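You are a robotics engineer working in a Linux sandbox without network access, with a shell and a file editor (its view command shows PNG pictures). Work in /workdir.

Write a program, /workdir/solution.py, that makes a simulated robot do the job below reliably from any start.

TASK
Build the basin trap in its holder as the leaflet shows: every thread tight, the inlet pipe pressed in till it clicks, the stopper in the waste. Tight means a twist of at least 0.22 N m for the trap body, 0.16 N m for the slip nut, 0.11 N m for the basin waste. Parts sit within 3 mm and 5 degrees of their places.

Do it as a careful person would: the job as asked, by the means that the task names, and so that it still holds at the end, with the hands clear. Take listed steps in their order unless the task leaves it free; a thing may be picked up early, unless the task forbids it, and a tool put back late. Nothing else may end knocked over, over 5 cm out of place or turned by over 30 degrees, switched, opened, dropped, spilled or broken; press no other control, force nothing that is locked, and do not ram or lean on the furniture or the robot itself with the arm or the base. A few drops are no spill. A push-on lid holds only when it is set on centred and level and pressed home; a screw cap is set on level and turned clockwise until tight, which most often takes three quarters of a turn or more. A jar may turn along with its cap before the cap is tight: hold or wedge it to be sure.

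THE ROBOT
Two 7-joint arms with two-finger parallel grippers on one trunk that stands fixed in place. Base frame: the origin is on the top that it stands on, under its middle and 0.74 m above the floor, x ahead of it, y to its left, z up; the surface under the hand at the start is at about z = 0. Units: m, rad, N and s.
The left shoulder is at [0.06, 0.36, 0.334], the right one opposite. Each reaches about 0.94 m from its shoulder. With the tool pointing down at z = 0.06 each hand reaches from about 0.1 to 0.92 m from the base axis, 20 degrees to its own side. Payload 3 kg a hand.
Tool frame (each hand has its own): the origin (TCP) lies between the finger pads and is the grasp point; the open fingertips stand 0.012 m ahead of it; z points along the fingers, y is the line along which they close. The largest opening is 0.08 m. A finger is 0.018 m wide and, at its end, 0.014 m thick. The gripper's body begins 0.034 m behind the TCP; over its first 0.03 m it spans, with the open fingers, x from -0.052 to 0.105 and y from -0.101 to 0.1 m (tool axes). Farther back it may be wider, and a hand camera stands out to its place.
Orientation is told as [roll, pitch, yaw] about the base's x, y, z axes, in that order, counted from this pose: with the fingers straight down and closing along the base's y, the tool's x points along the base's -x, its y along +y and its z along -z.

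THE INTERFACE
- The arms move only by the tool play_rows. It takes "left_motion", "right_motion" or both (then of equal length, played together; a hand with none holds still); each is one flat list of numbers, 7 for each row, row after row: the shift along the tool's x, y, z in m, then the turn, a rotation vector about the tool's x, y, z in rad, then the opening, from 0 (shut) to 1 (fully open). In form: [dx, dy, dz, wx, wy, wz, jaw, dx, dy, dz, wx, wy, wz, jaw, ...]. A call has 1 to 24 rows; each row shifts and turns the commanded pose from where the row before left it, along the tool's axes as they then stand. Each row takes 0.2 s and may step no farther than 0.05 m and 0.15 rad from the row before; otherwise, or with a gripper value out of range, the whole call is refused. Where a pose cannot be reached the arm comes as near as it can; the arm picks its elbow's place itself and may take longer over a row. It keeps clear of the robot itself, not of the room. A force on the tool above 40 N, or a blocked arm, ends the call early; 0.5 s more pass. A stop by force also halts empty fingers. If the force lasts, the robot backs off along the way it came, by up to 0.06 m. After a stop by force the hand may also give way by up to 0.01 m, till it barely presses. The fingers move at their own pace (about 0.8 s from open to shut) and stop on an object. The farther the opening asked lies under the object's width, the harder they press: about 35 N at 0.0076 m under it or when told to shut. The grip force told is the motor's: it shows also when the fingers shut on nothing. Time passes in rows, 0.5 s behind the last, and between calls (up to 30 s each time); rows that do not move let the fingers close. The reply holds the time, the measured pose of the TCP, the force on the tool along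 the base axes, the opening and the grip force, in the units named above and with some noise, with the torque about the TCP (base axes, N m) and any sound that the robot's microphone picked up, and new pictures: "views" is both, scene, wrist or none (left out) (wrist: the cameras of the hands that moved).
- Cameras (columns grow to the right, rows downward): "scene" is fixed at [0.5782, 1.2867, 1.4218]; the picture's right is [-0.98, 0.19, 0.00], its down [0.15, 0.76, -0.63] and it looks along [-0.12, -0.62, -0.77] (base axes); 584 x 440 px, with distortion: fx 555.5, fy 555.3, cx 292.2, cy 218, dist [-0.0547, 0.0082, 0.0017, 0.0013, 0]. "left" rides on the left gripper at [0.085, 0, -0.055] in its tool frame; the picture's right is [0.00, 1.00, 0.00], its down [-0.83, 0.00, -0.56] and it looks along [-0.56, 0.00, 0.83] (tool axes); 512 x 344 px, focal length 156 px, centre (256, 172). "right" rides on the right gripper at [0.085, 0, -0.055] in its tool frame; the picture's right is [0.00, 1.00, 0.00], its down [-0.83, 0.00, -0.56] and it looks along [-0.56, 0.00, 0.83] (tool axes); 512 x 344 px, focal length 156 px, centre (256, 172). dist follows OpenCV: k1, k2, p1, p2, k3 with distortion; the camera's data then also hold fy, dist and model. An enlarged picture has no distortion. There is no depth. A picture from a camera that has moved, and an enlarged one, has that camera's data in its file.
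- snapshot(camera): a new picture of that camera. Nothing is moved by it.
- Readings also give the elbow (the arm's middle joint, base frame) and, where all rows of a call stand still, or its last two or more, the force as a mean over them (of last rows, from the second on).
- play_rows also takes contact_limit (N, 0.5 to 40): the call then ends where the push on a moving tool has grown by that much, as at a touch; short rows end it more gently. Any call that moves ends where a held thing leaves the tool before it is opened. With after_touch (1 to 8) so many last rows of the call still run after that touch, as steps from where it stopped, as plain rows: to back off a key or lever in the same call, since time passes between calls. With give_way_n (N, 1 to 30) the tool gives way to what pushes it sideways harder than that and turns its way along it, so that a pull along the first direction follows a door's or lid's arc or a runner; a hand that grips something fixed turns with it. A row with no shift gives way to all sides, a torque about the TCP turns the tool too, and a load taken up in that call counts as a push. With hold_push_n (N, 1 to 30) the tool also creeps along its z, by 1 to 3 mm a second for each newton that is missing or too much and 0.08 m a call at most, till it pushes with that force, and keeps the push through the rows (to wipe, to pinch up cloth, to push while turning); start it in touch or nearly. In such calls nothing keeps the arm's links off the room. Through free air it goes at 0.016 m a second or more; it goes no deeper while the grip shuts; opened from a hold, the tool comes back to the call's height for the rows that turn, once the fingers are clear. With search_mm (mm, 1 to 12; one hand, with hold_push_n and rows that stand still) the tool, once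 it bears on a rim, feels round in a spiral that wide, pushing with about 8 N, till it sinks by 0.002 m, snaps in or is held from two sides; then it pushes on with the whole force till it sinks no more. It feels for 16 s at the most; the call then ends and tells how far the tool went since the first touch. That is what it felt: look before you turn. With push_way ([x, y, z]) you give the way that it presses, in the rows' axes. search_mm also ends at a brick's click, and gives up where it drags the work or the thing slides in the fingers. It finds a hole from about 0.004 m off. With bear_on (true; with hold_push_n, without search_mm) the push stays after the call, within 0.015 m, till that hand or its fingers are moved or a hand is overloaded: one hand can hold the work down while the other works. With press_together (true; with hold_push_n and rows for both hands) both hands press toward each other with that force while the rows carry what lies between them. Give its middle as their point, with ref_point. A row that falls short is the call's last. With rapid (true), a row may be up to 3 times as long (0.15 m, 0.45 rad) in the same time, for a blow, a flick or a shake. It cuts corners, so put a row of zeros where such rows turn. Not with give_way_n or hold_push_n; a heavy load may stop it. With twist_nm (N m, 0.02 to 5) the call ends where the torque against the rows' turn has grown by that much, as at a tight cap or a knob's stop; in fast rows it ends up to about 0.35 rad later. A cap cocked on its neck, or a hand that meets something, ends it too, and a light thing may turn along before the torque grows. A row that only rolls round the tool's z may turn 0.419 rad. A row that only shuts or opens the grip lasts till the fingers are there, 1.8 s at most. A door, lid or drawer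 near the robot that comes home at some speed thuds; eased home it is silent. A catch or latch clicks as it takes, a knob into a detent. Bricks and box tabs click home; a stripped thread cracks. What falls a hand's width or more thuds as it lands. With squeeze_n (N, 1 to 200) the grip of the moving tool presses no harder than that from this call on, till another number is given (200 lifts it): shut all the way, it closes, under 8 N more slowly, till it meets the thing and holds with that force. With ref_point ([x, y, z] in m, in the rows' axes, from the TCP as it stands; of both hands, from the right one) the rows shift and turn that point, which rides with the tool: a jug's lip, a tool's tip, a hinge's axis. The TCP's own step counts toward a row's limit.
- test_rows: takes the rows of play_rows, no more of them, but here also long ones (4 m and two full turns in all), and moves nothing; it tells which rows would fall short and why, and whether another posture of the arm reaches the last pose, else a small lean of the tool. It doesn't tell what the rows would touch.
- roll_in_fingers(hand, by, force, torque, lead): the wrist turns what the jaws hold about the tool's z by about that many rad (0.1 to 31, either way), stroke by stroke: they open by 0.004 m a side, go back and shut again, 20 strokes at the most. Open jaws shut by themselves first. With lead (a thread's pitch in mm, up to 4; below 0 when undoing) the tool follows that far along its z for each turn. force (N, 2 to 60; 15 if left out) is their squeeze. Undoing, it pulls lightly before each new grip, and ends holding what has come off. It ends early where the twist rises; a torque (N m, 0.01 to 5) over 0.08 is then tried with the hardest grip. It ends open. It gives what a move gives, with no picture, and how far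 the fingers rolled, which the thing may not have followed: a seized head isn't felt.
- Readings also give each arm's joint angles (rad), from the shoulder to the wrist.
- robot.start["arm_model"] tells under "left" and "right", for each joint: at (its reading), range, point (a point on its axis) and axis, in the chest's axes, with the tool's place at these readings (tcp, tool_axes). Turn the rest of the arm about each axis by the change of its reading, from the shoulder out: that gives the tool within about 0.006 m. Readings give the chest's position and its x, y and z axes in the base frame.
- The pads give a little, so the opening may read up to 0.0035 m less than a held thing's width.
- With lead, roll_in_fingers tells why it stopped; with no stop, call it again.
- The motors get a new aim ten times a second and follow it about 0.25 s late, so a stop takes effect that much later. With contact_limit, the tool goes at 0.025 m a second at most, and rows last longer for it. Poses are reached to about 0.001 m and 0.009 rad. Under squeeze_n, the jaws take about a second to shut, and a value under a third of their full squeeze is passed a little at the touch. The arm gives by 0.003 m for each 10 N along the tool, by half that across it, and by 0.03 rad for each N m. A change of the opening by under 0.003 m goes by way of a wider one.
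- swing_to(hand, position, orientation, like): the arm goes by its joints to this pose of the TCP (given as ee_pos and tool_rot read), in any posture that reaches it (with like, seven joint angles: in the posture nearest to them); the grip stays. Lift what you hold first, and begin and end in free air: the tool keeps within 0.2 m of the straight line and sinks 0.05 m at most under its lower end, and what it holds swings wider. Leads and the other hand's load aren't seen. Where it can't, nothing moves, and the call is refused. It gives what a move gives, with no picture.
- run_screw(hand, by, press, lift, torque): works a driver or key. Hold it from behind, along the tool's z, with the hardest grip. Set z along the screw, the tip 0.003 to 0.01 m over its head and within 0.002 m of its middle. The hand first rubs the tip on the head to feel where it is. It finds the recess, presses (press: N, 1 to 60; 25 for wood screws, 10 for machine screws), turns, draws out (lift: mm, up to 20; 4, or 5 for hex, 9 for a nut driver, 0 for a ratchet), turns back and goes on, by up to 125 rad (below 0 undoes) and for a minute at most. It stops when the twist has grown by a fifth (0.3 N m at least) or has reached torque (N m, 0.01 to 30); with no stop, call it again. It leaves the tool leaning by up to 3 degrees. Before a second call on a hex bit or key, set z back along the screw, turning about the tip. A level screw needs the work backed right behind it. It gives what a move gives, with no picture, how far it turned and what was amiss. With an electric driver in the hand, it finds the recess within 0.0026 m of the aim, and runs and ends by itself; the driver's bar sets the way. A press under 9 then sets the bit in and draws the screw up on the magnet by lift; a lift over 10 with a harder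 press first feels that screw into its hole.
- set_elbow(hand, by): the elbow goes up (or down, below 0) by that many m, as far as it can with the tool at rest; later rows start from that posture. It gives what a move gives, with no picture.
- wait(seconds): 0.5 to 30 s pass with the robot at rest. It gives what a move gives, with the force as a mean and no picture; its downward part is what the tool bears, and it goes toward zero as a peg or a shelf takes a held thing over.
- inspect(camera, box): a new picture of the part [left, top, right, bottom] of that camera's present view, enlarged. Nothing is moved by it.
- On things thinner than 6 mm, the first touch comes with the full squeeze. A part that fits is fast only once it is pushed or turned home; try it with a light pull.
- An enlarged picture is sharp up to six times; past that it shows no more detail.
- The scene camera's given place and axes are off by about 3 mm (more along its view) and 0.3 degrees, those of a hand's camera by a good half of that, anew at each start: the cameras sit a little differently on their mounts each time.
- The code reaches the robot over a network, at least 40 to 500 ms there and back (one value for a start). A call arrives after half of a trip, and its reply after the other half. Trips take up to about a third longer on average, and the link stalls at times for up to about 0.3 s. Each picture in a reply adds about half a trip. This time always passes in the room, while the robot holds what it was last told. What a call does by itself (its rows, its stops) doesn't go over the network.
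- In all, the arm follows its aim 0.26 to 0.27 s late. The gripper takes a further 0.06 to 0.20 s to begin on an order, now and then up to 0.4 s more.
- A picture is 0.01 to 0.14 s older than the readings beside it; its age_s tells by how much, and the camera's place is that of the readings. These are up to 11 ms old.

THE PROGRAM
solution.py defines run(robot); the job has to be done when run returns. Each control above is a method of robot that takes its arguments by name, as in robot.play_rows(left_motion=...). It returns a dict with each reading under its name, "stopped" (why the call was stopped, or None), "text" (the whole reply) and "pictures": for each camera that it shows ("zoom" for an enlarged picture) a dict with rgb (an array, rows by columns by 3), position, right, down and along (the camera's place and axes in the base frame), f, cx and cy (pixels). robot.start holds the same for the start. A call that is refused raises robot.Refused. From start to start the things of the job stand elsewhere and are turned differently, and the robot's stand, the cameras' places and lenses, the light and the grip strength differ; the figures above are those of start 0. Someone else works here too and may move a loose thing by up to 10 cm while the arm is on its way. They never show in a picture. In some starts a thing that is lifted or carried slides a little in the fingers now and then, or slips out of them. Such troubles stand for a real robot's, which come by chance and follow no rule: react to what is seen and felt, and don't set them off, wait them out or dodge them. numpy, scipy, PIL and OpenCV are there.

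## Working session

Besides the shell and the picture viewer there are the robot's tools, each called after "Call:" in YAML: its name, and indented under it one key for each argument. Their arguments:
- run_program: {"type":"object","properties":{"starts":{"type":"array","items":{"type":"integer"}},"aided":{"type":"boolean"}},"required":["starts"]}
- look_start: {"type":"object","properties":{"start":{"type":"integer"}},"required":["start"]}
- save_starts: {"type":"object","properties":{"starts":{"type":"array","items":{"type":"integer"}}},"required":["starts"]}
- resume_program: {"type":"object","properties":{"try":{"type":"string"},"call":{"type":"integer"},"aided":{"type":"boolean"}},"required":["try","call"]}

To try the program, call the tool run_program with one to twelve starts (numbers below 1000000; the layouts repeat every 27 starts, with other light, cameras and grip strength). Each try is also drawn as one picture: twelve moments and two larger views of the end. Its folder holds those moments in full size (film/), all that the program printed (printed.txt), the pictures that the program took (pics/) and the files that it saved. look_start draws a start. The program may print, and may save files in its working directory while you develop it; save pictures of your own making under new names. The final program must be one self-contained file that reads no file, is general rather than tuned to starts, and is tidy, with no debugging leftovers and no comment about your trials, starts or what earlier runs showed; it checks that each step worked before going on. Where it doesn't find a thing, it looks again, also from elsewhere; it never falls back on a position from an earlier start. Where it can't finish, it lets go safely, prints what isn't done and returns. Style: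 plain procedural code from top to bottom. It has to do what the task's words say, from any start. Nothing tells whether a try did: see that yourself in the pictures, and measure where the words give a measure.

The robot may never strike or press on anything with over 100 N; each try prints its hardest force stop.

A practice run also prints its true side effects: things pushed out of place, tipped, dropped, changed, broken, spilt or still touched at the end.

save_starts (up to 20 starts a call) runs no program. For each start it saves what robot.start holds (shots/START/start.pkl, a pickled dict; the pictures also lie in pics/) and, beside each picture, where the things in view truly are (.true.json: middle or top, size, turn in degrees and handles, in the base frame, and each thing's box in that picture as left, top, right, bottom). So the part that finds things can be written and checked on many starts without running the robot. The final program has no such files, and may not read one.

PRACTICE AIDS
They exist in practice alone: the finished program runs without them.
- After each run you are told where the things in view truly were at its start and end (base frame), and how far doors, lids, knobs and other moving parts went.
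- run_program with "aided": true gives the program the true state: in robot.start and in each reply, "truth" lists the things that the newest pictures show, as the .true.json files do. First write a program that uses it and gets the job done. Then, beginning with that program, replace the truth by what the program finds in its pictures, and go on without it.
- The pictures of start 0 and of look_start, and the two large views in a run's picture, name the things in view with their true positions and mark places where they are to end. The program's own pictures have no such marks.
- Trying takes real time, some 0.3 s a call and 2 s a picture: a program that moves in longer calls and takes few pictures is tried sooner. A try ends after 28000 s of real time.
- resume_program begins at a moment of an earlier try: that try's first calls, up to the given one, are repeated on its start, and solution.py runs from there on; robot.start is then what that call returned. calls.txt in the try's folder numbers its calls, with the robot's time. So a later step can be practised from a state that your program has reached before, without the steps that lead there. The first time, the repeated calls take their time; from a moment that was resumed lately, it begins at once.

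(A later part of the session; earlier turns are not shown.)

```bash
cd /workdir; grep -n "tighten_waste" runs/046_start43/log.txt; awk '/== tighten_waste/{f=1} f' runs/046_start43/log.txt | cut -c1-230 | head -75
```

```text
490:== tighten_waste
646:== tighten_waste
== tighten_waste
339 t=708.7 swing_to l   -> [0.432  0.0408 0.3263] op=0.0796 F=[-0.4, 0.6, -0.6]   
340 t=710.5 swing_to l   -> [0.4408 0.1815 0.251 ] op=0.0796 F=[0.0, 0.1, 0.3]   
341 t=712.7 swing_to l   -> [0.3762 0.1131 0.1601] op=0.0796 F=[0.3, -0.3, -0.5]   
342 t=713.9 wait r {'seconds': 0.5}  -> [ 0.2984 -0.3837  0.5706] op=0.0521 F=[0.0, -0.1, 0.4]   
343 t=715.1 play_rows l  x2 d=[0. 0. 0.] w=0.00 jaw=0.060 -> [0.3762 0.1132 0.16  ] op=0.0597 F=[0.8, 0.0, -0.5]   
344 t=717.7 play_rows l {'contact_limit': 6} x2 d=[ 0.1 -0.2 49.9] w=-0.00 jaw=0.060 -> [0.3499 0.0702 0.1578] op=0.0597 F=[0.0, -0.3, 0.0]   
345 t=718.9 play_rows l {'contact_limit': 6} x1 d=[ 1.5  1.  12.5] w=-0.00 jaw=0.060 -> [0.3451 0.0591 0.1551] op=0.0597 F=[-1.0, 0.0, -0.7]   
346 t=719.8 play_rows l {'contact_limit': 6} x1 d=[-0.4 -0.4  7.3] w=-0.00 jaw=0.060 -> [0.3421 0.0533 0.1549] op=0.0597 F=[0.6, -0.1, -0.6]   
347 t=721.4 play_rows l {'squeeze_n': 25} x2 d=[0. 0. 0.] w=0.00 jaw=0.000 -> [0.3418 0.053  0.1552] op=0.0309 F=[0.6, 0.8, 0.5]   
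348 t=723.9 swing_to r   -> [ 0.43   -0.1877  0.4405] op=0.0521 F=[-0.2, 0.0, -0.4]   
349 t=725.6 swing_to r   -> [0.3398 0.0494 0.2556] op=0.0521 F=[0.1, 0.6, 0.1]   
350 t=726.8 wait r {'seconds': 0.5}  -> [0.34   0.0493 0.2559] op=0.0521 F=[-0.2, -0.5, 0.0]   
351 t=728.2 play_rows r  x2 d=[0. 0. 0.] w=0.00 jaw=0.080 -> [0.34   0.0493 0.2559] op=0.0801 F=[-0.1, -0.2, 0.6]   
352 t=729.0 play_rows r  x1 d=[ 0.   0.  -0.1] w=0.00 jaw=0.080 -> [0.34   0.0492 0.2559] op=0.0801 F=[-0.5, 0.0, -0.9]   
353 t=-1.0 inspect r {'box': [185, 126, 327, 221]}  pic#49   
   yaws {'cup': -153.0, 'body': -93.0, 'nut': 113.0, 'pipe': 138.0, 'waste': -19.0}
   fit basin waste q=0.76 foot [0.3392 0.0496 0.1751] moved [-0.1 -0.  -0.4] tilt=0.009 err_mm=[-0.8  0.6 -0.9] 
   on_trap basin waste 0.0024199980452478897
354 t=732.0 play_rows r {'contact_limit': 6} x1 d=[-0.3  0.7 24.8] w=-0.00 jaw=0.080 -> [0.3393 0.0491 0.2321] op=0.0801 F=[0.3, 0.1, 0.3]   
355 t=733.1 play_rows r {'contact_limit': 6} x1 d=[-0.7  0.1 14. ] w=-0.00 jaw=0.080 -> [0.3398 0.0507 0.2171] op=0.0801 F=[-0.4, 0.3, 0.2]   
356 t=734.0 play_rows r {'contact_limit': 6} x1 d=[ 0.9 -0.2  6. ] w=0.01 jaw=0.080 -> [0.339  0.0501 0.2112] op=0.0801 F=[0.4, 0.9, 0.1]   
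357 t=735.6 play_rows r  x4 d=[0. 0. 0.] w=-0.55 jaw=0.080 -> [0.3401 0.05   0.2112] op=0.0801 F=[-0.1, -0.2, 0.0]   
358 t=737.0 play_rows r {'squeeze_n': 25} x2 d=[0. 0. 0.] w=0.00 jaw=0.000 -> [0.3399 0.0498 0.211 ] op=0.0569 F=[-0.3, 0.2, 0.2]   
359 t=742.1 play_rows r {'twist_nm': 0.16} x22 d=[0. 0. 0.] w=1.10 jaw=0.000 -> [0.3402 0.0495 0.2105] op=0.0569 F=[-1.0, 0.2, -0.4]   
360 t=743.3 play_rows r  x2 d=[0. 0. 0.] w=0.00 jaw=0.069 -> [0.3402 0.0495 0.2104] op=0.0689 F=[0.4, -0.3, 0.6]   
361 t=745.6 play_rows r  x8 d=[ 0.2  1.3 -0.8] w=-1.10 jaw=0.069 -> [0.3385 0.0508 0.2115] op=0.0689 F=[-0.4, 0.7, 0.2]   
362 t=747.0 play_rows r {'squeeze_n': 25} x2 d=[0. 0. 0.] w=0.00 jaw=0.000 -> [0.3392 0.0508 0.2126] op=0.0576 F=[1.6, -1.1, 3.2]   
363 t=752.0 play_rows r {'twist_nm': 0.16} x22 d=[0. 0. 0.] w=1.10 jaw=0.000 -> [0.3393 0.0493 0.2126] op=0.0572 F=[3.6, -1.2, 2.4]   
364 t=754.1 play_rows r  x2 d=[0. 0. 0.] w=0.00 jaw=0.069 -> [0.3401 0.0494 0.2123] op=0.0694 F=[0.7, -0.4, -0.2]   
365 t=756.3 play_rows r  x8 d=[0.  1.2 1.1] w=-1.09 jaw=0.069 -> [0.3369 0.0508 0.2114] op=0.0694 F=[0.0, -0.6, 0.1]   
366 t=757.7 play_rows r {'squeeze_n': 25} x2 d=[0. 0. 0.] w=0.00 jaw=0.000 -> [0.338  0.0511 0.2114] op=0.0577 F=[2.4, -0.9, 0.1]   
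367 t=762.8 play_rows r {'twist_nm': 0.16} x22 d=[0. 0. 0.] w=1.10 jaw=0.000 -> [0.339  0.05   0.2112] op=0.0577 F=[5.7, -2.5, -0.2]   
368 t=764.9 play_rows r  x2 d=[0. 0. 0.] w=0.00 jaw=0.069 -> [0.3404 0.0497 0.2111] op=0.0694 F=[0.8, -0.1, -0.3]   
369 t=767.1 play_rows r  x8 d=[ 0.4  1.3 -0.1] w=-1.10 jaw=0.069 -> [0.3358 0.0519 0.2115] op=0.0694 F=[-0.3, -1.0, 0.9]   
370 t=769.0 play_rows r {'squeeze_n': 25} x2 d=[0. 0. 0.] w=0.00 jaw=0.000 -> [0.3373 0.0515 0.2119] op=0.0579 F=[2.6, 0.1, -0.4]   
371 t=774.1 play_rows r {'twist_nm': 0.16} x22 d=[0. 0. 0.] w=1.10 jaw=0.000 -> [0.3388 0.0503 0.2116] op=0.0579 F=[6.4, -2.0, 1.2]   
372 t=776.2 play_rows r  x2 d=[0. 0. 0.] w=0.00 jaw=0.069 -> [0.3406 0.0499 0.2114] op=0.0688 F=[0.0, -0.3, -0.8]   
373 t=778.5 play_rows r  x8 d=[0.7 1.4 0.2] w=-1.10 jaw=0.069 -> [0.3347 0.0516 0.2123] op=0.0688 F=[-0.7, 1.1, 0.9]   
   SHORT 0.0047 0.012 [ 0.79  0.02  0.19  2.38 -0.02  0.74 -0.6 ] right joints allow a turn about the tool's z of: [2.618, -2.967]
374 t=780.2 play_rows r {'squeeze_n': 25} x2 d=[0. 0. 0.] w=0.00 jaw=0.000 -> [0.3364 0.0513 0.2124] op=0.0579 F=[5.3, -1.1, 1.8]   
375 t=785.3 play_rows r {'twist_nm': 0.16} x22 d=[0. 0. 0.] w=1.10 jaw=0.000 -> [0.3378 0.0506 0.2119] op=0.0579 F=[7.1, -2.3, 2.0]   
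376 t=787.9 play_rows r  x2 d=[0. 0. 0.] w=0.00 jaw=0.069 -> [0.3399 0.0498 0.2122] op=0.0686 F=[0.4, 0.3, -0.1]   
377 t=790.1 play_rows r  x8 d=[0.2 0.9 1. ] w=-1.10 jaw=0.069 -> [0.3332 0.0527 0.2108] op=0.0687 F=[0.4, -0.7, -0.4]   
   SHORT 0.0064 0.015 [ 0.76  0.02  0.22  2.38 -0.03  0.74 -0.59] right joints allow a turn about the tool's z of: [2.618, -2.967]
378 t=791.8 play_rows r {'squeeze_n': 25} x2 d=[0. 0. 0.] w=0.00 jaw=0.000 -> [0.3355 0.0529 0.2114] op=0.0572 F=[7.1, 1.2, 0.3]   
379 t=796.9 play_rows r {'twist_nm': 0.16} x22 d=[0. 0. 0.] w=1.10 jaw=0.000 -> [0.3368 0.0503 0.2116] op=0.0557 F=[11.0, -3.4, -0.2]   
380 t=799.5 play_rows r  x2 d=[0. 0. 0.] w=0.00 jaw=0.069 -> [0.3397 0.0503 0.2112] op=0.0691 F=[0.2, 0.8, -1.0]   
381 t=801.8 play_rows r  x8 d=[0.5 0.4 0. ] w=-1.10 jaw=0.069 -> [0.3323 0.052  0.211 ] op=0.0691 F=[0.5, 0.3, 0.9]   
   SHORT 0.0070 0.018 [ 0.74  0.02  0.25  2.39 -0.03  0.74 -0.58] right joints allow a turn about the tool's z of: [2.618, -2.967]
382 t=803.5 play_rows r {'squeeze_n': 25} x2 d=[0. 0. 0.] w=0.00 jaw=0.000 -> [0.3347 0.0519 0.2115] op=0.0560 F=[7.5, 0.6, 0.5]   
383 t=808.6 play_rows r {'twist_nm': 0.16} x22 d=[0. 0. 0.] w=1.10 jaw=0.000 -> [0.3365 0.0514 0.2116] op=0.0560 F=[11.4, -3.6, 1.6]   
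384 t=810.8 play_rows r  x2 d=[0. 0. 0.] w=0.00 jaw=0.069 -> [0.3389 0.0509 0.2113] op=0.0687 F=[-1.0, 0.7, 0.5]   
385 t=813.0 play_rows r  x8 d=[ 0.6 -0.5  0.1] w=-1.09 jaw=0.069 -> [0.3326 0.0513 0.2106] op=0.0688 F=[0.7, 0.9, 1.1]   
   SHORT 0.0065 0.010 [ 0.71  0.02  0.28  2.39 -0.02  0.74 -0.6 ] right joints allow a turn about the tool's z of: [2.618, -2.967]
386 t=815.0 play_rows r {'squeeze_n': 25} x2 d=[0. 0. 0.] w=0.00 jaw=0.000 -> [0.3352 0.0512 0.2115] op=0.0558 F=[6.6, 1.6, 1.8]   
387 t=820.1 play_rows r {'twist_nm': 0.16} x22 d=[0. 0. 0.] w=1.10 jaw=0.000 -> [0.3364 0.0495 0.2118] op=0.0557 F=[10.5, -2.7, 0.7]   
388 t=822.7 play_rows r  x2 d=[0. 0. 0.] w=0.00 jaw=0.069 -> [0.3398 0.049  0.2114] op=0.0691 F=[0.0, 0.5, 0.0]   
389 t=825.0 play_rows r  x8 d=[-0.4  1.2  0.2] w=-1.10 jaw=0.069 -> [0.3319 0.052  0.211 ] op=0.0692 F=[0.3, 0.3, -0.6]   
   SHORT 0.0074 0.018 [ 0.69  0.02  0.3   2.39 -0.03  0.74 -0.59] right joints allow a turn about the tool's z of: [2.618, -2.967]
390 t=826.4 play_rows r {'squeeze_n': 25} x2 d=[0. 0. 0.] w=0.00 jaw=0.000 -> [0.3349 0.0515 0.2119] op=0.0560 F=[7.8, -1.8, 1.2]   
391 t=831.6 play_rows r {'twist_nm': 0.16} x22 d=[0. 0. 0.] w=1.10 jaw=0.000 -> [0.3361 0.0504 0.2113] op=0.0560 F=[9.9, -3.3, 2.2]   
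392 t=834.3 play_rows r  x2 d=[0. 0. 0.] w=0.00 jaw=0.069 -> [0.3391 0.0497 0.2111] op=0.0689 F=[-0.3, 0.5, -0.2]   
393 t=836.6 play_rows r  x8 d=[-0.3  0.3 -0.1] w=-1.10 jaw=0.069 -> [0.3323 0.0525 0.2103] op=0.0689 F=[0.6, 1.4, -0.8]   
   SHORT 0.0072 0.025 [ 0.67  0.02  0.32  2.38 -0.04  0.74 -0.58] right joints allow a turn about the tool's z of: [2.618, -2.967]
394 t=838.7 play_rows r {'squeeze_n': 25} x2 d=[0. 0. 0.] w=0.00 jaw=0.000 -> [0.3345 0.0527 0.2114] op=0.0558 F=[6.3, 0.5, 1.4]   
395 t=843.7 play_rows r {'twist_nm': 0.16} x22 d=[0. 0. 0.] w=1.10 jaw=0.000 -> [0.3362 0.0509 0.2118] op=0.0558 F=[11.8, -2.4, -0.1]   
396 t=846.3 play_rows r  x2 d=[0. 0. 0.] w=0.00 jaw=0.069 -> [0.3399 0.0506 0.2115] op=0.0689 F=[-0.7, -1.2, -0.4]   
397 t=848.6 play_rows r  x8 d=[0.9 0.4 0.3] w=-1.10 jaw=0.069 -> [0.3313 0.0516 0.2108] op=0.0691 F=[2.5, -1.0, 0.6]   
   SHORT 0.0079 0.027 [ 0.65  0.02  0.34  2.38 -0.04  0.76 -0.58] right joints allow a turn about the tool's z of: [2.618, -2.967]
398 t=850.0 play_rows r {'squeeze_n': 25} x2 d=[0. 0. 0.] w=0.00 jaw=0.000 -> [0.334  0.0512 0.2116] op=0.0560 F=[8.6, -1.5, 0.9]   
399 t=855.0 play_rows r {'twist_nm': 0.16} x22 d=[0. 0. 0.] w=1.10 jaw=0.000 -> [0.3352 0.0504 0.2116] op=0.0560 F=[11.2, -2.8, 1.1]   
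400 t=857.8 play_rows r  x2 d=[0. 0. 0.] w=0.00 jaw=0.069 -> [0.3389 0.0501 0.2111] op=0.0690 F=[0.3, 0.3, 0.2]   
401 t=860.0 play_rows r  x8 d=[-0.1 -0.1 -0.1] w=-1.10 jaw=0.069 -> [0.3311 0.0511 0.2111] op=0.0691 F=[1.8, -0.1, 1.3]   
   SHORT 0.0080 0.025 [ 0.64  0.02  0.36  2.39 -0.04  0.74 -0.58] right joints allow a turn about the tool's z of: [2.618, -2.967]
```

```bash
cd /workdir; sed -n 455,490p runs/046_start43/log.txt | cut -c1-260; echo ...; sed -n 600,740p runs/046_start43/log.txt | cut -c1-260
```

```text
314 t=607.9 wait l {'seconds': 0.5}  -> [ 0.3723 -0.2707  0.0875] op=0.0748 F=[1.7, -0.5, -0.5]   
315 t=609.1 play_rows l  x2 d=[0. 0. 0.] w=0.00 jaw=0.080 -> [ 0.3723 -0.2707  0.0875] op=0.0799 F=[0.4, -0.1, 0.2]   
316 t=-1.0 inspect l {'box': [187, 122, 323, 213]}  pic#47   
   yaws {'cup': -153.0, 'body': -93.0, 'nut': 113.0, 'pipe': -124.0, 'waste': -113.0}
   fit basin waste q=0.70 foot [ 0.3702 -0.2771  0.    ] moved [-0.3  0.5  0. ] tilt=0.000 err_mm=[ 0.2 -1.1  0. ] 
317 t=611.3 play_rows l {'contact_limit': 6} x2 d=[-4.5 -5.1 31.5] w=0.00 jaw=0.080 -> [ 0.371  -0.2766  0.056 ] op=0.0799 F=[0.0, 0.1, -0.5]   
318 t=612.5 play_rows l {'contact_limit': 6} x1 d=[-0.1 -1.  13. ] w=0.00 jaw=0.080 -> [ 0.3701 -0.2764  0.0416] op=0.0799 F=[0.4, 0.1, 0.3]   
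319 t=613.4 play_rows l {'contact_limit': 6} x1 d=[-0.7 -0.3  5.6] w=-0.01 jaw=0.080 -> [ 0.3696 -0.278   0.0372] op=0.0799 F=[0.3, -0.1, 0.4]   
320 t=614.8 play_rows l {'squeeze_n': 30} x2 d=[0. 0. 0.] w=0.00 jaw=0.000 -> [ 0.3697 -0.2778  0.037 ] op=0.0573 F=[0.1, 0.0, -0.6]   
321 t=616.0 play_rows l  x3 d=[ -0.1   0.9 -60.5] w=0.00 jaw=0.000 -> [ 0.3702 -0.2766  0.0968] op=0.0573 F=[0.8, -0.4, -2.4]   
== put_on left basin waste
322 t=618.4 swing_to l   -> [ 0.4041 -0.1166  0.254 ] op=0.0573 F=[-0.6, 0.4, -1.8]   
323 t=620.2 swing_to l   -> [0.3388 0.0499 0.242 ] op=0.0573 F=[-0.1, 0.6, -1.7]   
324 t=621.3 wait l {'seconds': 0.5}  -> [0.3388 0.0494 0.2419] op=0.0573 F=[-0.1, 0.7, -1.7]   
325 t=-1.0 inspect l {'box': [170, 145, 342, 261]}  pic#48   
   yaws {'cup': -153.0, 'body': -93.0, 'nut': 113.0, 'pipe': -124.0, 'waste': -143.0}
   fit basin waste q=0.78 foot [0.3392 0.0495 0.2055] moved [-0.3 -0.4  0.6] tilt=0.005 err_mm=[ 0.2 -0.5  0.5] 
   fit inlet pipe q=0.71 foot [0.3396 0.0503 0.1346] moved [ 1.  -0.2 -0. ] tilt=0.002 err_mm=[0.6 0.3 0.6] 
326 t=623.3 play_rows l {'contact_limit': 6} x1 d=[ 0.9  0.4 13.9] w=0.00 jaw=0.000 -> [0.339  0.0509 0.2278] op=0.0573 F=[0.2, -0.2, -1.0]   
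327 t=624.2 play_rows l {'contact_limit': 6} x1 d=[-0.6  0.1  6.8] w=0.00 jaw=0.000 -> [0.3396 0.051  0.2212] op=0.0573 F=[-0.1, 0.0, -1.7]   
328 t=625.2 play_rows l  x2 d=[-0.4 -0.3  0.1] w=0.00 jaw=0.000 -> [0.3387 0.05   0.2211] op=0.0573 F=[0.1, 0.9, -3.0]   
329 t=626.1 play_rows l {'contact_limit': 5} x1 d=[ 0.  -0.   2.9] w=0.00 jaw=0.000 -> [0.3393 0.0495 0.2187] op=0.0573 F=[0.7, 0.6, -1.2]   
330 t=627.9 play_rows l {'hold_push_n': 4} x6 d=[0. 0. 0.] w=0.00 jaw=0.000 -> [0.3398 0.0492 0.2154] op=0.0573 F=[0.4, 1.8, 2.6]   
== secure left basin waste
331 t=634.9 roll_in_fingers l {'by': 1.5, 'force': 25, 'torque': 0.16, 'lead': 2.4}  -> [0.3392 0.0496 0.213 ] op=0.0722 F=[-0.4, -0.7, 0.3]   rolled 1.501
   TEXT fingers rolled: 1.501 | strokes: 2
332 t=637.7 play_rows l  x11 d=[ 0.2  0.6 -0. ] w=-1.43 jaw=0.072 -> [0.3397 0.0494 0.2134] op=0.0722 F=[0.6, 0.2, 0.1]   
333 t=667.2 roll_in_fingers l {'by': 7.592, 'force': 25, 'torque': 0.16, 'lead': 2.4}  -> [0.3394 0.0495 0.2121] op=0.0708 F=[-0.6, 0.1, -0.8]   rolled 7.592
   TEXT fingers rolled: 7.592 | strokes: 4
334 t=669.8 play_rows l  x10 d=[0.1 0.5 0. ] w=-1.36 jaw=0.071 -> [0.3393 0.0493 0.2118] op=0.0708 F=[-0.2, -0.2, 0.2]   
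335 t=699.6 roll_in_fingers l {'by': 7.592, 'force': 25, 'torque': 0.16, 'lead': 2.4}  -> [0.3386 0.049  0.2107] op=0.0727 F=[-0.2, 0.2, 1.1]   rolled 7.592
   TEXT fingers rolled: 7.592 | strokes: 4
336 t=702.2 play_rows l  x10 d=[0.9 0.7 0. ] w=-1.31 jaw=0.073 -> [0.3398 0.0482 0.2108] op=0.0727 F=[-0.7, -0.3, -0.6]   
337 t=703.4 play_rows l  x2 d=[0. 0. 0.] w=0.00 jaw=0.080 -> [0.3397 0.0482 0.2107] op=0.0796 F=[1.1, -1.1, -0.4]   
338 t=704.5 play_rows l  x2 d=[  0.    0.2 -45.3] w=0.00 jaw=0.080 -> [0.3394 0.0488 0.2551] op=0.0796 F=[-0.7, 0.2, 0.3]   
== tighten_waste
...
430 t=943.5 play_rows r {'squeeze_n': 25} x2 d=[0. 0. 0.] w=0.00 jaw=0.000 -> [0.3322 0.0533 0.2135] op=0.0565 F=[9.3, -0.5, 0.6]   
431 t=948.5 play_rows r {'twist_nm': 0.16} x22 d=[0. 0. 0.] w=1.10 jaw=0.000 -> [0.3343 0.0507 0.2129] op=0.0559 F=[14.2, -6.3, -0.4]   
432 t=951.0 play_rows r  x2 d=[0. 0. 0.] w=0.00 jaw=0.069 -> [0.339  0.05   0.2121] op=0.0687 F=[0.1, 0.4, 0.0]   
433 t=953.3 play_rows r  x8 d=[-0.1  0.1  0.9] w=-1.10 jaw=0.069 -> [0.3298 0.0541 0.2114] op=0.0696 F=[2.5, 0.0, -0.1]   
   SHORT 0.0100 0.019 [ 0.55  0.03  0.44  2.38 -0.03  0.75 -0.57] right joints allow a turn about the tool's z of: [2.618, -2.967]
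434 t=954.7 play_rows r {'squeeze_n': 25} x2 d=[0. 0. 0.] w=0.00 jaw=0.000 -> [0.3321 0.0545 0.2121] op=0.0565 F=[9.4, -1.3, 0.5]   
435 t=960.1 play_rows r {'twist_nm': 0.16} x22 d=[0. 0. 0.] w=1.10 jaw=0.000 -> [0.3346 0.0518 0.2117] op=0.0557 F=[15.0, -7.3, 0.9]   
436 t=962.7 play_rows r  x2 d=[0. 0. 0.] w=0.00 jaw=0.069 -> [0.3392 0.0504 0.2114] op=0.0688 F=[0.2, 0.4, 0.0]   
437 t=964.4 play_rows r  x2 d=[0. 0. 0.] w=0.00 jaw=0.080 -> [0.3393 0.0504 0.2113] op=0.0798 F=[-0.2, -0.5, 0.1]   
438 t=965.4 play_rows r  x2 d=[  0.    0.  -40.8] w=0.00 jaw=0.080 -> [0.3275 0.0551 0.2518] op=0.0798 F=[-0.4, 0.4, 0.5]   
   SHORT 0.0127 0.018 [ 0.56 -0.05  0.44  2.35  0.01  0.86  0.49] right joints allow a turn about the tool's z of: [1.571, -4.014]
439 t=966.8 play_rows l  x2 d=[0. 0. 0.] w=0.00 jaw=0.060 -> [0.3418 0.0531 0.155 ] op=0.0597 F=[-0.5, 0.5, 0.3]   
440 t=968.1 play_rows l  x3 d=[  0.3  -0.4 -69.4] w=0.00 jaw=0.060 -> [0.375  0.1135 0.1601] op=0.0597 F=[-0.3, 0.2, 0.1]   
PRINT Trying again: the basin waste does not come tight
441 t=969.1 play_rows r  x2 d=[0. 0. 0.] w=0.00 jaw=0.080 -> [0.3279 0.0552 0.2516] op=0.0798 F=[-0.3, -0.7, -0.3]   
442 t=969.9 play_rows r  x1 d=[ 0.  -0.  -0.5] w=0.00 jaw=0.080 -> [0.329  0.0547 0.2527] op=0.0798 F=[0.4, 0.8, 1.1]   
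== secure right basin waste
443 t=-1.0 inspect r {'box': [177, 135, 317, 228]}  pic#50   
   yaws {'cup': -150.0, 'body': -90.0, 'nut': 117.0, 'pipe': 134.0, 'waste': 15.0}
   fit basin waste q=0.78 foot [0.341  0.0498 0.1731] moved [ 0.2  0.2 -0.4] tilt=0.000 err_mm=[-0.  -0.2  0.1] 
   on_trap basin waste 0.00010407864540981408
444 t=972.9 swing_to l   -> [0.4833 0.3745 0.1987] op=0.0597 F=[-0.4, 0.3, -0.3]   
445 t=975.3 swing_to l   -> [0.4558 0.6934 0.3464] op=0.0597 F=[0.2, -0.2, -0.6]   
446 t=976.4 wait r {'seconds': 0.5}  -> [0.3289 0.0547 0.2527] op=0.0798 F=[-0.2, -0.6, -0.4]   
447 t=978.7 swing_to r   -> [0.3408 0.0505 0.2499] op=0.0798 F=[-0.2, 0.3, -0.3]   
448 t=979.8 wait r {'seconds': 0.5}  -> [0.3409 0.0504 0.25  ] op=0.0798 F=[-0.1, 0.2, -0.1]   
449 t=980.8 play_rows r  x2 d=[0. 0. 0.] w=0.00 jaw=0.080 -> [0.3408 0.0504 0.2499] op=0.0798 F=[-0.1, 0.3, -0.1]   
450 t=981.6 play_rows r  x1 d=[ 0.  -0.  -0.2] w=0.00 jaw=0.080 -> [0.3408 0.0504 0.2499] op=0.0798 F=[-1.3, 0.6, -0.1]   
451 t=-1.0 inspect r {'box': [183, 128, 330, 226]}  pic#51   
   yaws {'cup': -150.0, 'body': -90.0, 'nut': 117.0, 'pipe': 134.0, 'waste': 15.0}
   fit basin waste q=0.67 foot [0.3402 0.0503 0.173 ] moved [-0.3 -0.1 -0. ] tilt=0.016 err_mm=[-0.8  0.3 -0. ] 
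   on_trap basin waste 0.00044083641131873396
452 t=983.6 play_rows r {'contact_limit': 6} x1 d=[-0.1  0.  20.9] w=-0.00 jaw=0.080 -> [0.3412 0.0503 0.2293] op=0.0798 F=[-0.6, 0.4, 0.0]   
453 t=984.7 play_rows r {'contact_limit': 6} x1 d=[-0.1  0.5 13.3] w=0.01 jaw=0.080 -> [0.3416 0.0502 0.2155] op=0.0798 F=[0.8, -0.5, -0.5]   
454 t=985.6 play_rows r {'contact_limit': 6} x1 d=[-0.2  0.8  6.5] w=-0.00 jaw=0.080 -> [0.3393 0.0501 0.2095] op=0.0798 F=[0.1, 1.2, 0.0]   
455 t=993.2 roll_in_fingers r {'by': 1.5, 'force': 25, 'torque': 0.16, 'lead': 2.4}  -> [0.3397 0.05   0.2092] op=0.0711 F=[0.0, 0.0, -0.4]   rolled 1.501
   TEXT fingers rolled: 1.501 | strokes: 2
456 t=996.5 play_rows r  x13 d=[ 0.2  0.3 -0. ] w=-1.69 jaw=0.071 -> [0.3387 0.0504 0.2086] op=0.0711 F=[0.0, -1.3, 0.4]   
457 t=1026.3 roll_in_fingers r {'by': 7.592, 'force': 25, 'torque': 0.16, 'lead': 2.4}  -> [0.3391 0.0509 0.2073] op=0.0722 F=[-0.1, -0.5, 1.0]   rolled 7.592
   TEXT fingers rolled: 7.592 | strokes: 4
458 t=1029.0 play_rows r  x10 d=[ 0.5 -0.5 -0. ] w=-1.32 jaw=0.072 -> [0.3397 0.05   0.2077] op=0.0722 F=[0.0, 0.0, 0.0]   
459 t=1058.8 roll_in_fingers r {'by': 7.592, 'force': 25, 'torque': 0.16, 'lead': 2.4}  -> [0.3397 0.0509 0.2064] op=0.0720 F=[-0.2, -0.7, 0.3]   rolled 7.592
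   TEXT fingers rolled: 7.592 | strokes: 4
460 t=1061.4 play_rows r  x10 d=[ 0.8 -0.1  0. ] w=-1.30 jaw=0.072 -> [0.3388 0.0497 0.2061] op=0.0720 F=[0.0, 0.2, -0.1]   
461 t=1063.1 play_rows r  x2 d=[0. 0. 0.] w=0.00 jaw=0.080 -> [0.3388 0.0496 0.206 ] op=0.0798 F=[-0.4, -0.3, -0.2]   
462 t=1064.1 play_rows r  x2 d=[  0.   -0.2 -44. ] w=0.00 jaw=0.080 -> [0.3393 0.0488 0.25  ] op=0.0798 F=[-0.1, -0.1, 0.0]   
== tighten_waste
463 t=1068.7 swing_to r   -> [ 0.4727 -0.1694  0.3276] op=0.0798 F=[-0.5, 0.1, 0.4]   
464 t=1070.0 swing_to r   -> [ 0.4574 -0.3994  0.3982] op=0.0798 F=[0.7, -0.2, -0.3]   
465 t=1071.2 wait r {'seconds': 0.5}  -> [ 0.4575 -0.399   0.3981] op=0.0798 F=[0.2, 1.0, -0.5]   
466 t=1073.4 swing_to l   -> [0.483  0.3734 0.1983] op=0.0597 F=[0.3, -0.3, -0.5]   
467 t=1075.5 swing_to l   -> [0.3758 0.1136 0.1599] op=0.0597 F=[0.7, -0.5, 0.8]   
468 t=1076.7 wait r {'seconds': 0.5}  -> [ 0.4574 -0.3991  0.3982] op=0.0798 F=[0.5, -0.4, -0.3]   
469 t=1077.7 play_rows l  x2 d=[0. 0. 0.] w=0.00 jaw=0.060 -> [0.3757 0.1137 0.1598] op=0.0597 F=[-0.1, -0.1, -0.1]   
470 t=1080.3 play_rows l {'contact_limit': 6} x2 d=[-0.1  0.5 50.1] w=0.00 jaw=0.060 -> [0.3501 0.0696 0.1563] op=0.0597 F=[-0.3, 0.0, 0.3]   
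471 t=1081.4 play_rows l {'contact_limit': 6} x1 d=[-0.   0.6 12. ] w=0.00 jaw=0.060 -> [0.3448 0.0585 0.155 ] op=0.0597 F=[-0.7, -0.2, 0.3]   
472 t=1082.3 play_rows l {'contact_limit': 6} x1 d=[-0.5 -0.4  6.6] w=-0.00 jaw=0.060 -> [0.3414 0.0543 0.1558] op=0.0597 F=[0.1, 0.8, -0.2]   
473 t=1083.8 play_rows l {'squeeze_n': 25} x2 d=[0. 0. 0.] w=0.00 jaw=0.000 -> [0.3413 0.0542 0.1555] op=0.0310 F=[0.9, 0.6, -0.6]   
474 t=1086.2 swing_to r   -> [ 0.4731 -0.1674  0.3298] op=0.0798 F=[0.4, -0.4, 0.9]   
475 t=1087.9 swing_to r   -> [0.3396 0.0496 0.2504] op=0.0798 F=[-0.1, -0.2, -0.5]   
476 t=1089.0 wait r {'seconds': 0.5}  -> [0.3396 0.0492 0.25  ] op=0.0798 F=[0.7, -0.5, -0.6]   
477 t=1090.1 play_rows r  x2 d=[0. 0. 0.] w=0.00 jaw=0.080 -> [0.3396 0.0492 0.25  ] op=0.0798 F=[-1.1, 0.7, -0.3]   
478 t=-1.0 inspect r {'box': [184, 129, 330, 227]}  pic#52   
   yaws {'cup': -152.0, 'body': -93.0, 'nut': 114.0, 'pipe': -24.0, 'waste': 137.0}
   fit basin waste q=0.78 foot [0.3389 0.0509 0.1724] moved [-0.3 -0.3  0.9] tilt=0.004 err_mm=[-0.1  0.9 -0.6] 
   on_trap basin waste -0.0005045754277744047
479 t=1092.8 play_rows r {'contact_limit': 6} x1 d=[-1.2  1.3 21. ] w=0.00 jaw=0.080 -> [0.3402 0.0516 0.2292] op=0.0798 F=[-0.3, 0.6, 0.0]   
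480 t=1094.0 play_rows r {'contact_limit': 6} x1 d=[ 1.2  0.6 13.2] w=0.00 jaw=0.080 -> [0.3392 0.0512 0.2152] op=0.0798 F=[0.1, 0.2, -0.1]   
481 t=1094.9 play_rows r {'contact_limit': 6} x1 d=[ 0.4 -0.   6.2] w=0.00 jaw=0.080 -> [0.3376 0.0512 0.2089] op=0.0798 F=[-0.9, -0.1, 0.5]   
482 t=1096.3 play_rows r  x4 d=[0. 0. 0.] w=-0.55 jaw=0.080 -> [0.3386 0.0509 0.2097] op=0.0798 F=[-0.5, 0.1, 0.9]   
483 t=1097.8 play_rows r {'squeeze_n': 25} x2 d=[0. 0. 0.] w=0.00 jaw=0.000 -> [0.3389 0.0508 0.2096] op=0.0559 F=[-0.3, 0.0, 0.8]   
484 t=1098.8 play_rows r {'twist_nm': 0.16} x22 d=[0. 0. 0.] w=1.10 jaw=0.000 -> [0.3388 0.0506 0.2096] op=0.0560 F=[0.7, 0.2, 0.5] STOP stopped in row 2 (right hand): the torque grew by the amount asked; the commanded pose is now the measured one  
PROBE at stop [0.03, -0.04, -0.11]
485 t=1099.8 play_rows r {'squeeze_n': 60} x2 d=[0. 0. 0.] w=0.00 jaw=0.000 -> [0.3387 0.0506 0.2096] op=0.0560 F=[0.4, -0.2, 1.0]   
486 t=1101.5 play_rows r  x5 d=[0. 0. 0.] w=0.00 jaw=0.000 -> [0.3387 0.0506 0.2096] op=0.0560 F=[1.4, 0.0, -0.5]   
487 t=1103.1 play_rows r  x5 d=[0. 0. 0.] w=0.01 jaw=0.000 -> [0.3387 0.0506 0.2096] op=0.0560 F=[-1.2, 0.4, 0.4]   
488 t=1104.7 play_rows r  x5 d=[0. 0. 0.] w=0.01 jaw=0.000 -> [0.3387 0.0506 0.2096] op=0.0560 F=[-0.2, -0.3, 0.2]   
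489 t=1106.3 play_rows r  x5 d=[0. 0. 0.] w=0.01 jaw=0.000 -> [0.3387 0.0506 0.2096] op=0.0560 F=[0.8, -0.1, 0.0]   
490 t=1108.0 play_rows r  x5 d=[0. 0. 0.] w=0.01 jaw=0.000 -> [0.3387 0.0507 0.2096] op=0.0560 F=[0.3, 0.6, -0.3]   
491 t=1109.6 play_rows r  x5 d=[0. 0. 0.] w=0.01 jaw=0.000 -> [0.3387 0.0507 0.2096] op=0.0560 F=[-0.3, -0.5, -0.1]   
492 t=1111.2 play_rows r  x5 d=[0. 0. 0.] w=0.01 jaw=0.000 -> [0.3387 0.0507 0.2096] op=0.0560 F=[0.6, 0.4, 0.2]   
493 t=1112.9 play_rows r  x5 d=[0. 0. 0.] w=0.01 jaw=0.000 -> [0.3387 0.0507 0.2096] op=0.0560 F=[0.1, -0.2, 0.5]   
494 t=1114.5 play_rows r  x5 d=[0. 0. 0.] w=0.01 jaw=0.000 -> [0.3387 0.0507 0.2096] op=0.0560 F=[0.4, 0.2, -0.2]   
495 t=1116.1 play_rows r  x5 d=[0. 0. 0.] w=0.01 jaw=0.000 -> [0.3387 0.0506 0.2096] op=0.0560 F=[0.4, -1.1, -0.1]   
496 t=1117.8 play_rows r  x5 d=[0. 0. 0.] w=0.01 jaw=0.000 -> [0.3386 0.0505 0.2096] op=0.0560 F=[0.5, -0.9, -0.1]   
497 t=1119.4 play_rows r  x5 d=[0. 0. 0.] w=0.01 jaw=0.000 -> [0.3386 0.0505 0.2096] op=0.0560 F=[0.0, -0.8, 1.0]   
PROBE 0.000:-0.10 0.010:0.16 0.022:0.20 0.038:0.19 0.054:0.25 0.067:0.22 0.081:0.28 0.095:0.30 0.109:0.24 0.129:0.30 0.143:0.31 0.157:0.22
498 t=1121.0 play_rows r  x2 d=[0. 0. 0.] w=0.00 jaw=0.068 -> [0.3386 0.0504 0.2095] op=0.0679 F=[-0.6, 0.2, -0.9]   
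499 t=1122.6 play_rows r  x2 d=[0. 0. 0.] w=0.00 jaw=0.069 -> [0.3387 0.0506 0.2102] op=0.0688 F=[0.7, -1.4, -0.5]   
500 t=1123.8 play_rows r  x2 d=[0. 0. 0.] w=0.00 jaw=0.080 -> [0.3387 0.0506 0.2102] op=0.0798 F=[-0.1, 1.0, 0.0]   
501 t=1124.8 play_rows r  x2 d=[  0.1   0.  -39.8] w=0.00 jaw=0.080 -> [0.3387 0.0498 0.2505] op=0.0798 F=[-0.4, -0.1, -0.4]   
502 t=1126.2 play_rows l  x2 d=[0. 0. 0.] w=0.00 jaw=0.060 -> [0.3413 0.0538 0.155 ] op=0.0603 F=[0.5, -0.8, -0.5]   
503 t=1127.5 play_rows l  x3 d=[  0.   -0.4 -69.2] w=0.00 jaw=0.060 -> [0.3748 0.1143 0.1598] op=0.0603 F=[-0.2, 0.2, -0.1]   
504 t=-1.0 inspect r {'box': [185, 130, 330, 227]}  pic#53   
   yaws {'cup': -151.0, 'body': -92.0, 'nut': 115.0, 'pipe': -27.0, 'waste': 127.0}
   fit basin waste q=0.67 foot [0.3398 0.0523 0.1705] moved [0.3 0.4 0. ] tilt=0.012 err_mm=[ 0.8  2.3 -2.5] 
   on_trap basin waste -0.0020992248426583387
PRINT Done: basin waste
== build_in waste stopper
   grasp waste stopper right cost=8.14 angles [0.    0.6   1.309] q [1.36 0.49 0.01 2.26 0.03 0.99 0.03]
505 t=1137.3 swing_to l   -> [0.4618 0.4081 0.1764] op=0.0603 F=[-0.2, 0.1, 0.4]   
506 t=1139.2 swing_to l   -> [0.3258 0.7236 0.2318] op=0.0603 F=[0.7, -0.2, 0.0]   
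507 t=1141.7 swing_to l   -> [-0.0059  0.8733  0.346 ] op=0.0603 F=[0.2, 0.4, -0.5]   
508 t=1142.8 wait r {'seconds': 0.5}  -> [0.3386 0.0503 0.2501] op=0.0798 F=[-0.5, -0.1, 0.3]   
509 t=1145.1 swing_to r   -> [0.1231 0.1572 0.3167] op=0.0798 F=[0.4, 0.1, -0.5]   
510 t=1147.4 swing_to r   -> [0.1403 0.0469 0.0769] op=0.0798 F=[0.7, 0.3, -0.4]   
511 t=1148.5 wait r {'seconds': 0.5}  -> [0.1404 0.0469 0.0768] op=0.0798 F=[0.2, 0.1, 1.0]   
512 t=1149.9 play_rows r  x2 d=[0. 0. 0.] w=0.00 jaw=0.038 -> [0.1404 0.0469 0.0767] op=0.0385 F=[0.5, 0.1, 0.0]   
513 t=-1.0 inspect r {'box': [205, 163, 309, 233]}  pic#54   
   yaws {'cup': -151.0, 'body': -92.0, 'nut': 115.0, 'pipe': -27.0, 'waste': 127.0}
   fit waste stopper q=0.76 foot [0.1339 0.0311 0.    ] moved [ 0.  -0.1  0. ] tilt=0.000 err_mm=[-0.1  1.1  0. ] 
514 t=1152.2 play_rows r {'contact_limit': 6} x1 d=[-6.4  2.2 29. ] w=0.00 jaw=0.038 -> [0.1355 0.0375 0.049 ] op=0.0385 F=[0.6, 0.5, -0.7]   
515 t=1153.3 play_rows r {'contact_limit': 6} x1 d=[-3.2 -0.1 12.7] w=0.00 jaw=0.038 -> [0.1346 0.0332 0.037 ] op=0.0385 F=[-0.1, 0.1, 0.1]   
516 t=1154.2 play_rows r {'contact_limit': 6} x1 d=[-2.1  0.1  7. ] w=0.00 jaw=0.038 -> [0.1337 0.0316 0.0305] op=0.0385 F=[0.9, 1.0, -0.3]   
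517 t=1155.7 play_rows r {'squeeze_n': 25} x2 d=[0. 0. 0.] w=0.00 jaw=0.000 -> [0.1338 0.0316 0.0306] op=0.0130 F=[0.7, 0.0, 0.9]   
518 t=1156.7 play_rows r  x2 d=[ 20.5  -0.3 -54.1] w=0.00 jaw=0.000 -> [0.1376 0.0429 0.0866] op=0.0130 F=[-0.4, -0.5, -0.6]   
519 t=-1.0 inspect r {'box': [161, 169, 353, 298]}  pic#55   
   yaws {'cup': -151.0, 'body': -92.0, 'nut': 115.0, 'pipe': -27.0, 'waste': 127.0}
   fit waste stopper q=0.52 foot [0.1379 0.0428 0.0564] moved [0.2 0.4 0.4] tilt=0.005 err_mm=[0.9 0.8 0.4] 
   setdown [ 0.24 -0.12  0.  ] tilt=0.00 cost=0.72 angles [-0.0007  0.6107  0.5234]
520 t=1162.4 swing_to r   -> [0.2102 0.0887 0.3036] op=0.0130 F=[0.2, -1.0, 1.3]   
521 t=1163.8 swing_to r   -> [ 0.2098 -0.0548  0.2059] op=0.0130 F=[-0.1, 0.2, -0.3]   
522 t=1165.2 swing_to r   -> [ 0.2398 -0.1194  0.1004] op=0.0130 F=[-0.6, 0.1, -0.6]   
523 t=1166.3 wait r {'seconds': 0.5}  -> [ 0.2397 -0.1195  0.1009] op=0.0130 F=[-0.3, 0.7, -1.1]   
524 t=-1.0 inspect r {'box': [160, 170, 353, 299]}  pic#56   
   yaws {'cup': -151.0, 'body': -92.0, 'nut': 115.0, 'pipe': -27.0, 'waste': 127.0}
   fit waste stopper q=0.63 foot [ 0.2393 -0.1195  0.07  ] moved [-0.3  0.2 -0.6] tilt=0.006 err_mm=[0.3 0.5 0. ] 
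525 t=1169.6 play_rows r {'contact_limit': 6} x2 d=[-26.7  -0.7  37.5] w=0.00 jaw=0.000 -> [ 0.2408 -0.1199  0.054 ] op=0.0130 F=[-0.7, -0.3, -0.7]   
526 t=1170.7 play_rows r {'contact_limit': 6} x1 d=[-6.6  0.4 10.2] w=-0.00 jaw=0.000 -> [ 0.2393 -0.1201  0.0419] op=0.0130 F=[-0.1, 0.5, 0.3]   
527 t=1171.6 play_rows r {'contact_limit': 6} x1 d=[-4.9 -0.3  5.2] w=-0.00 jaw=0.000 -> [ 0.2408 -0.1198  0.0353] op=0.0130 F=[0.0, 0.1, -1.0]   
528 t=1173.4 play_rows r {'hold_push_n': 2} x6 d=[0. 0. 0.] w=0.00 jaw=0.000 -> [ 0.2405 -0.1201  0.032 ] op=0.0130 F=[1.0, 0.0, -0.3]   
529 t=1175.0 play_rows r  x2 d=[0. 0. 0.] w=0.00 jaw=0.080 -> [ 0.2406 -0.12    0.0319] op=0.0796 F=[-1.4, -0.9, 0.2]   
530 t=1176.3 play_rows r  x3 d=[ 39.7   0.1 -56.4] w=0.00 jaw=0.080 -> [ 0.2407 -0.1201  0.1016] op=0.0796 F=[-0.7, -0.3, 0.4]   
   grasp waste stopper left cost=0.86 angles [ 0.      0.     -2.8798] q [ 1.21  0.5  -0.    2.32 -0.    0.33 -1.67]
531 t=1179.2 swing_to r   -> [ 0.4083 -0.2114  0.2369] op=0.0796 F=[0.4, 0.8, 0.2]   
532 t=1180.7 swing_to r   -> [ 0.4569 -0.4005  0.398 ] op=0.0796 F=[0.4, -0.7, -0.3]   
533 t=1181.8 wait l {'seconds': 0.5}  -> [-0.0056  0.8731  0.3457] op=0.0603 F=[-0.1, -0.3, 0.0]   
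534 t=1185.0 swing_to l   -> [0.2766 0.8651 0.3433] op=0.0603 F=[-0.4, 0.0, 0.2]   
535 t=1187.0 swing_to l   -> [0.5287 0.7002 0.3419] op=0.0603 F=[1.0, -0.8, 1.4]   
536 t=1190.1 swing_to l   -> [0.6659 0.4177 0.3424] op=0.0603 F=[0.8, 0.0, 0.2]   
537 t=1191.7 swing_to l   -> [0.6348 0.0877 0.344 ] op=0.0603 F=[0.0, -1.0, -0.4]   
```

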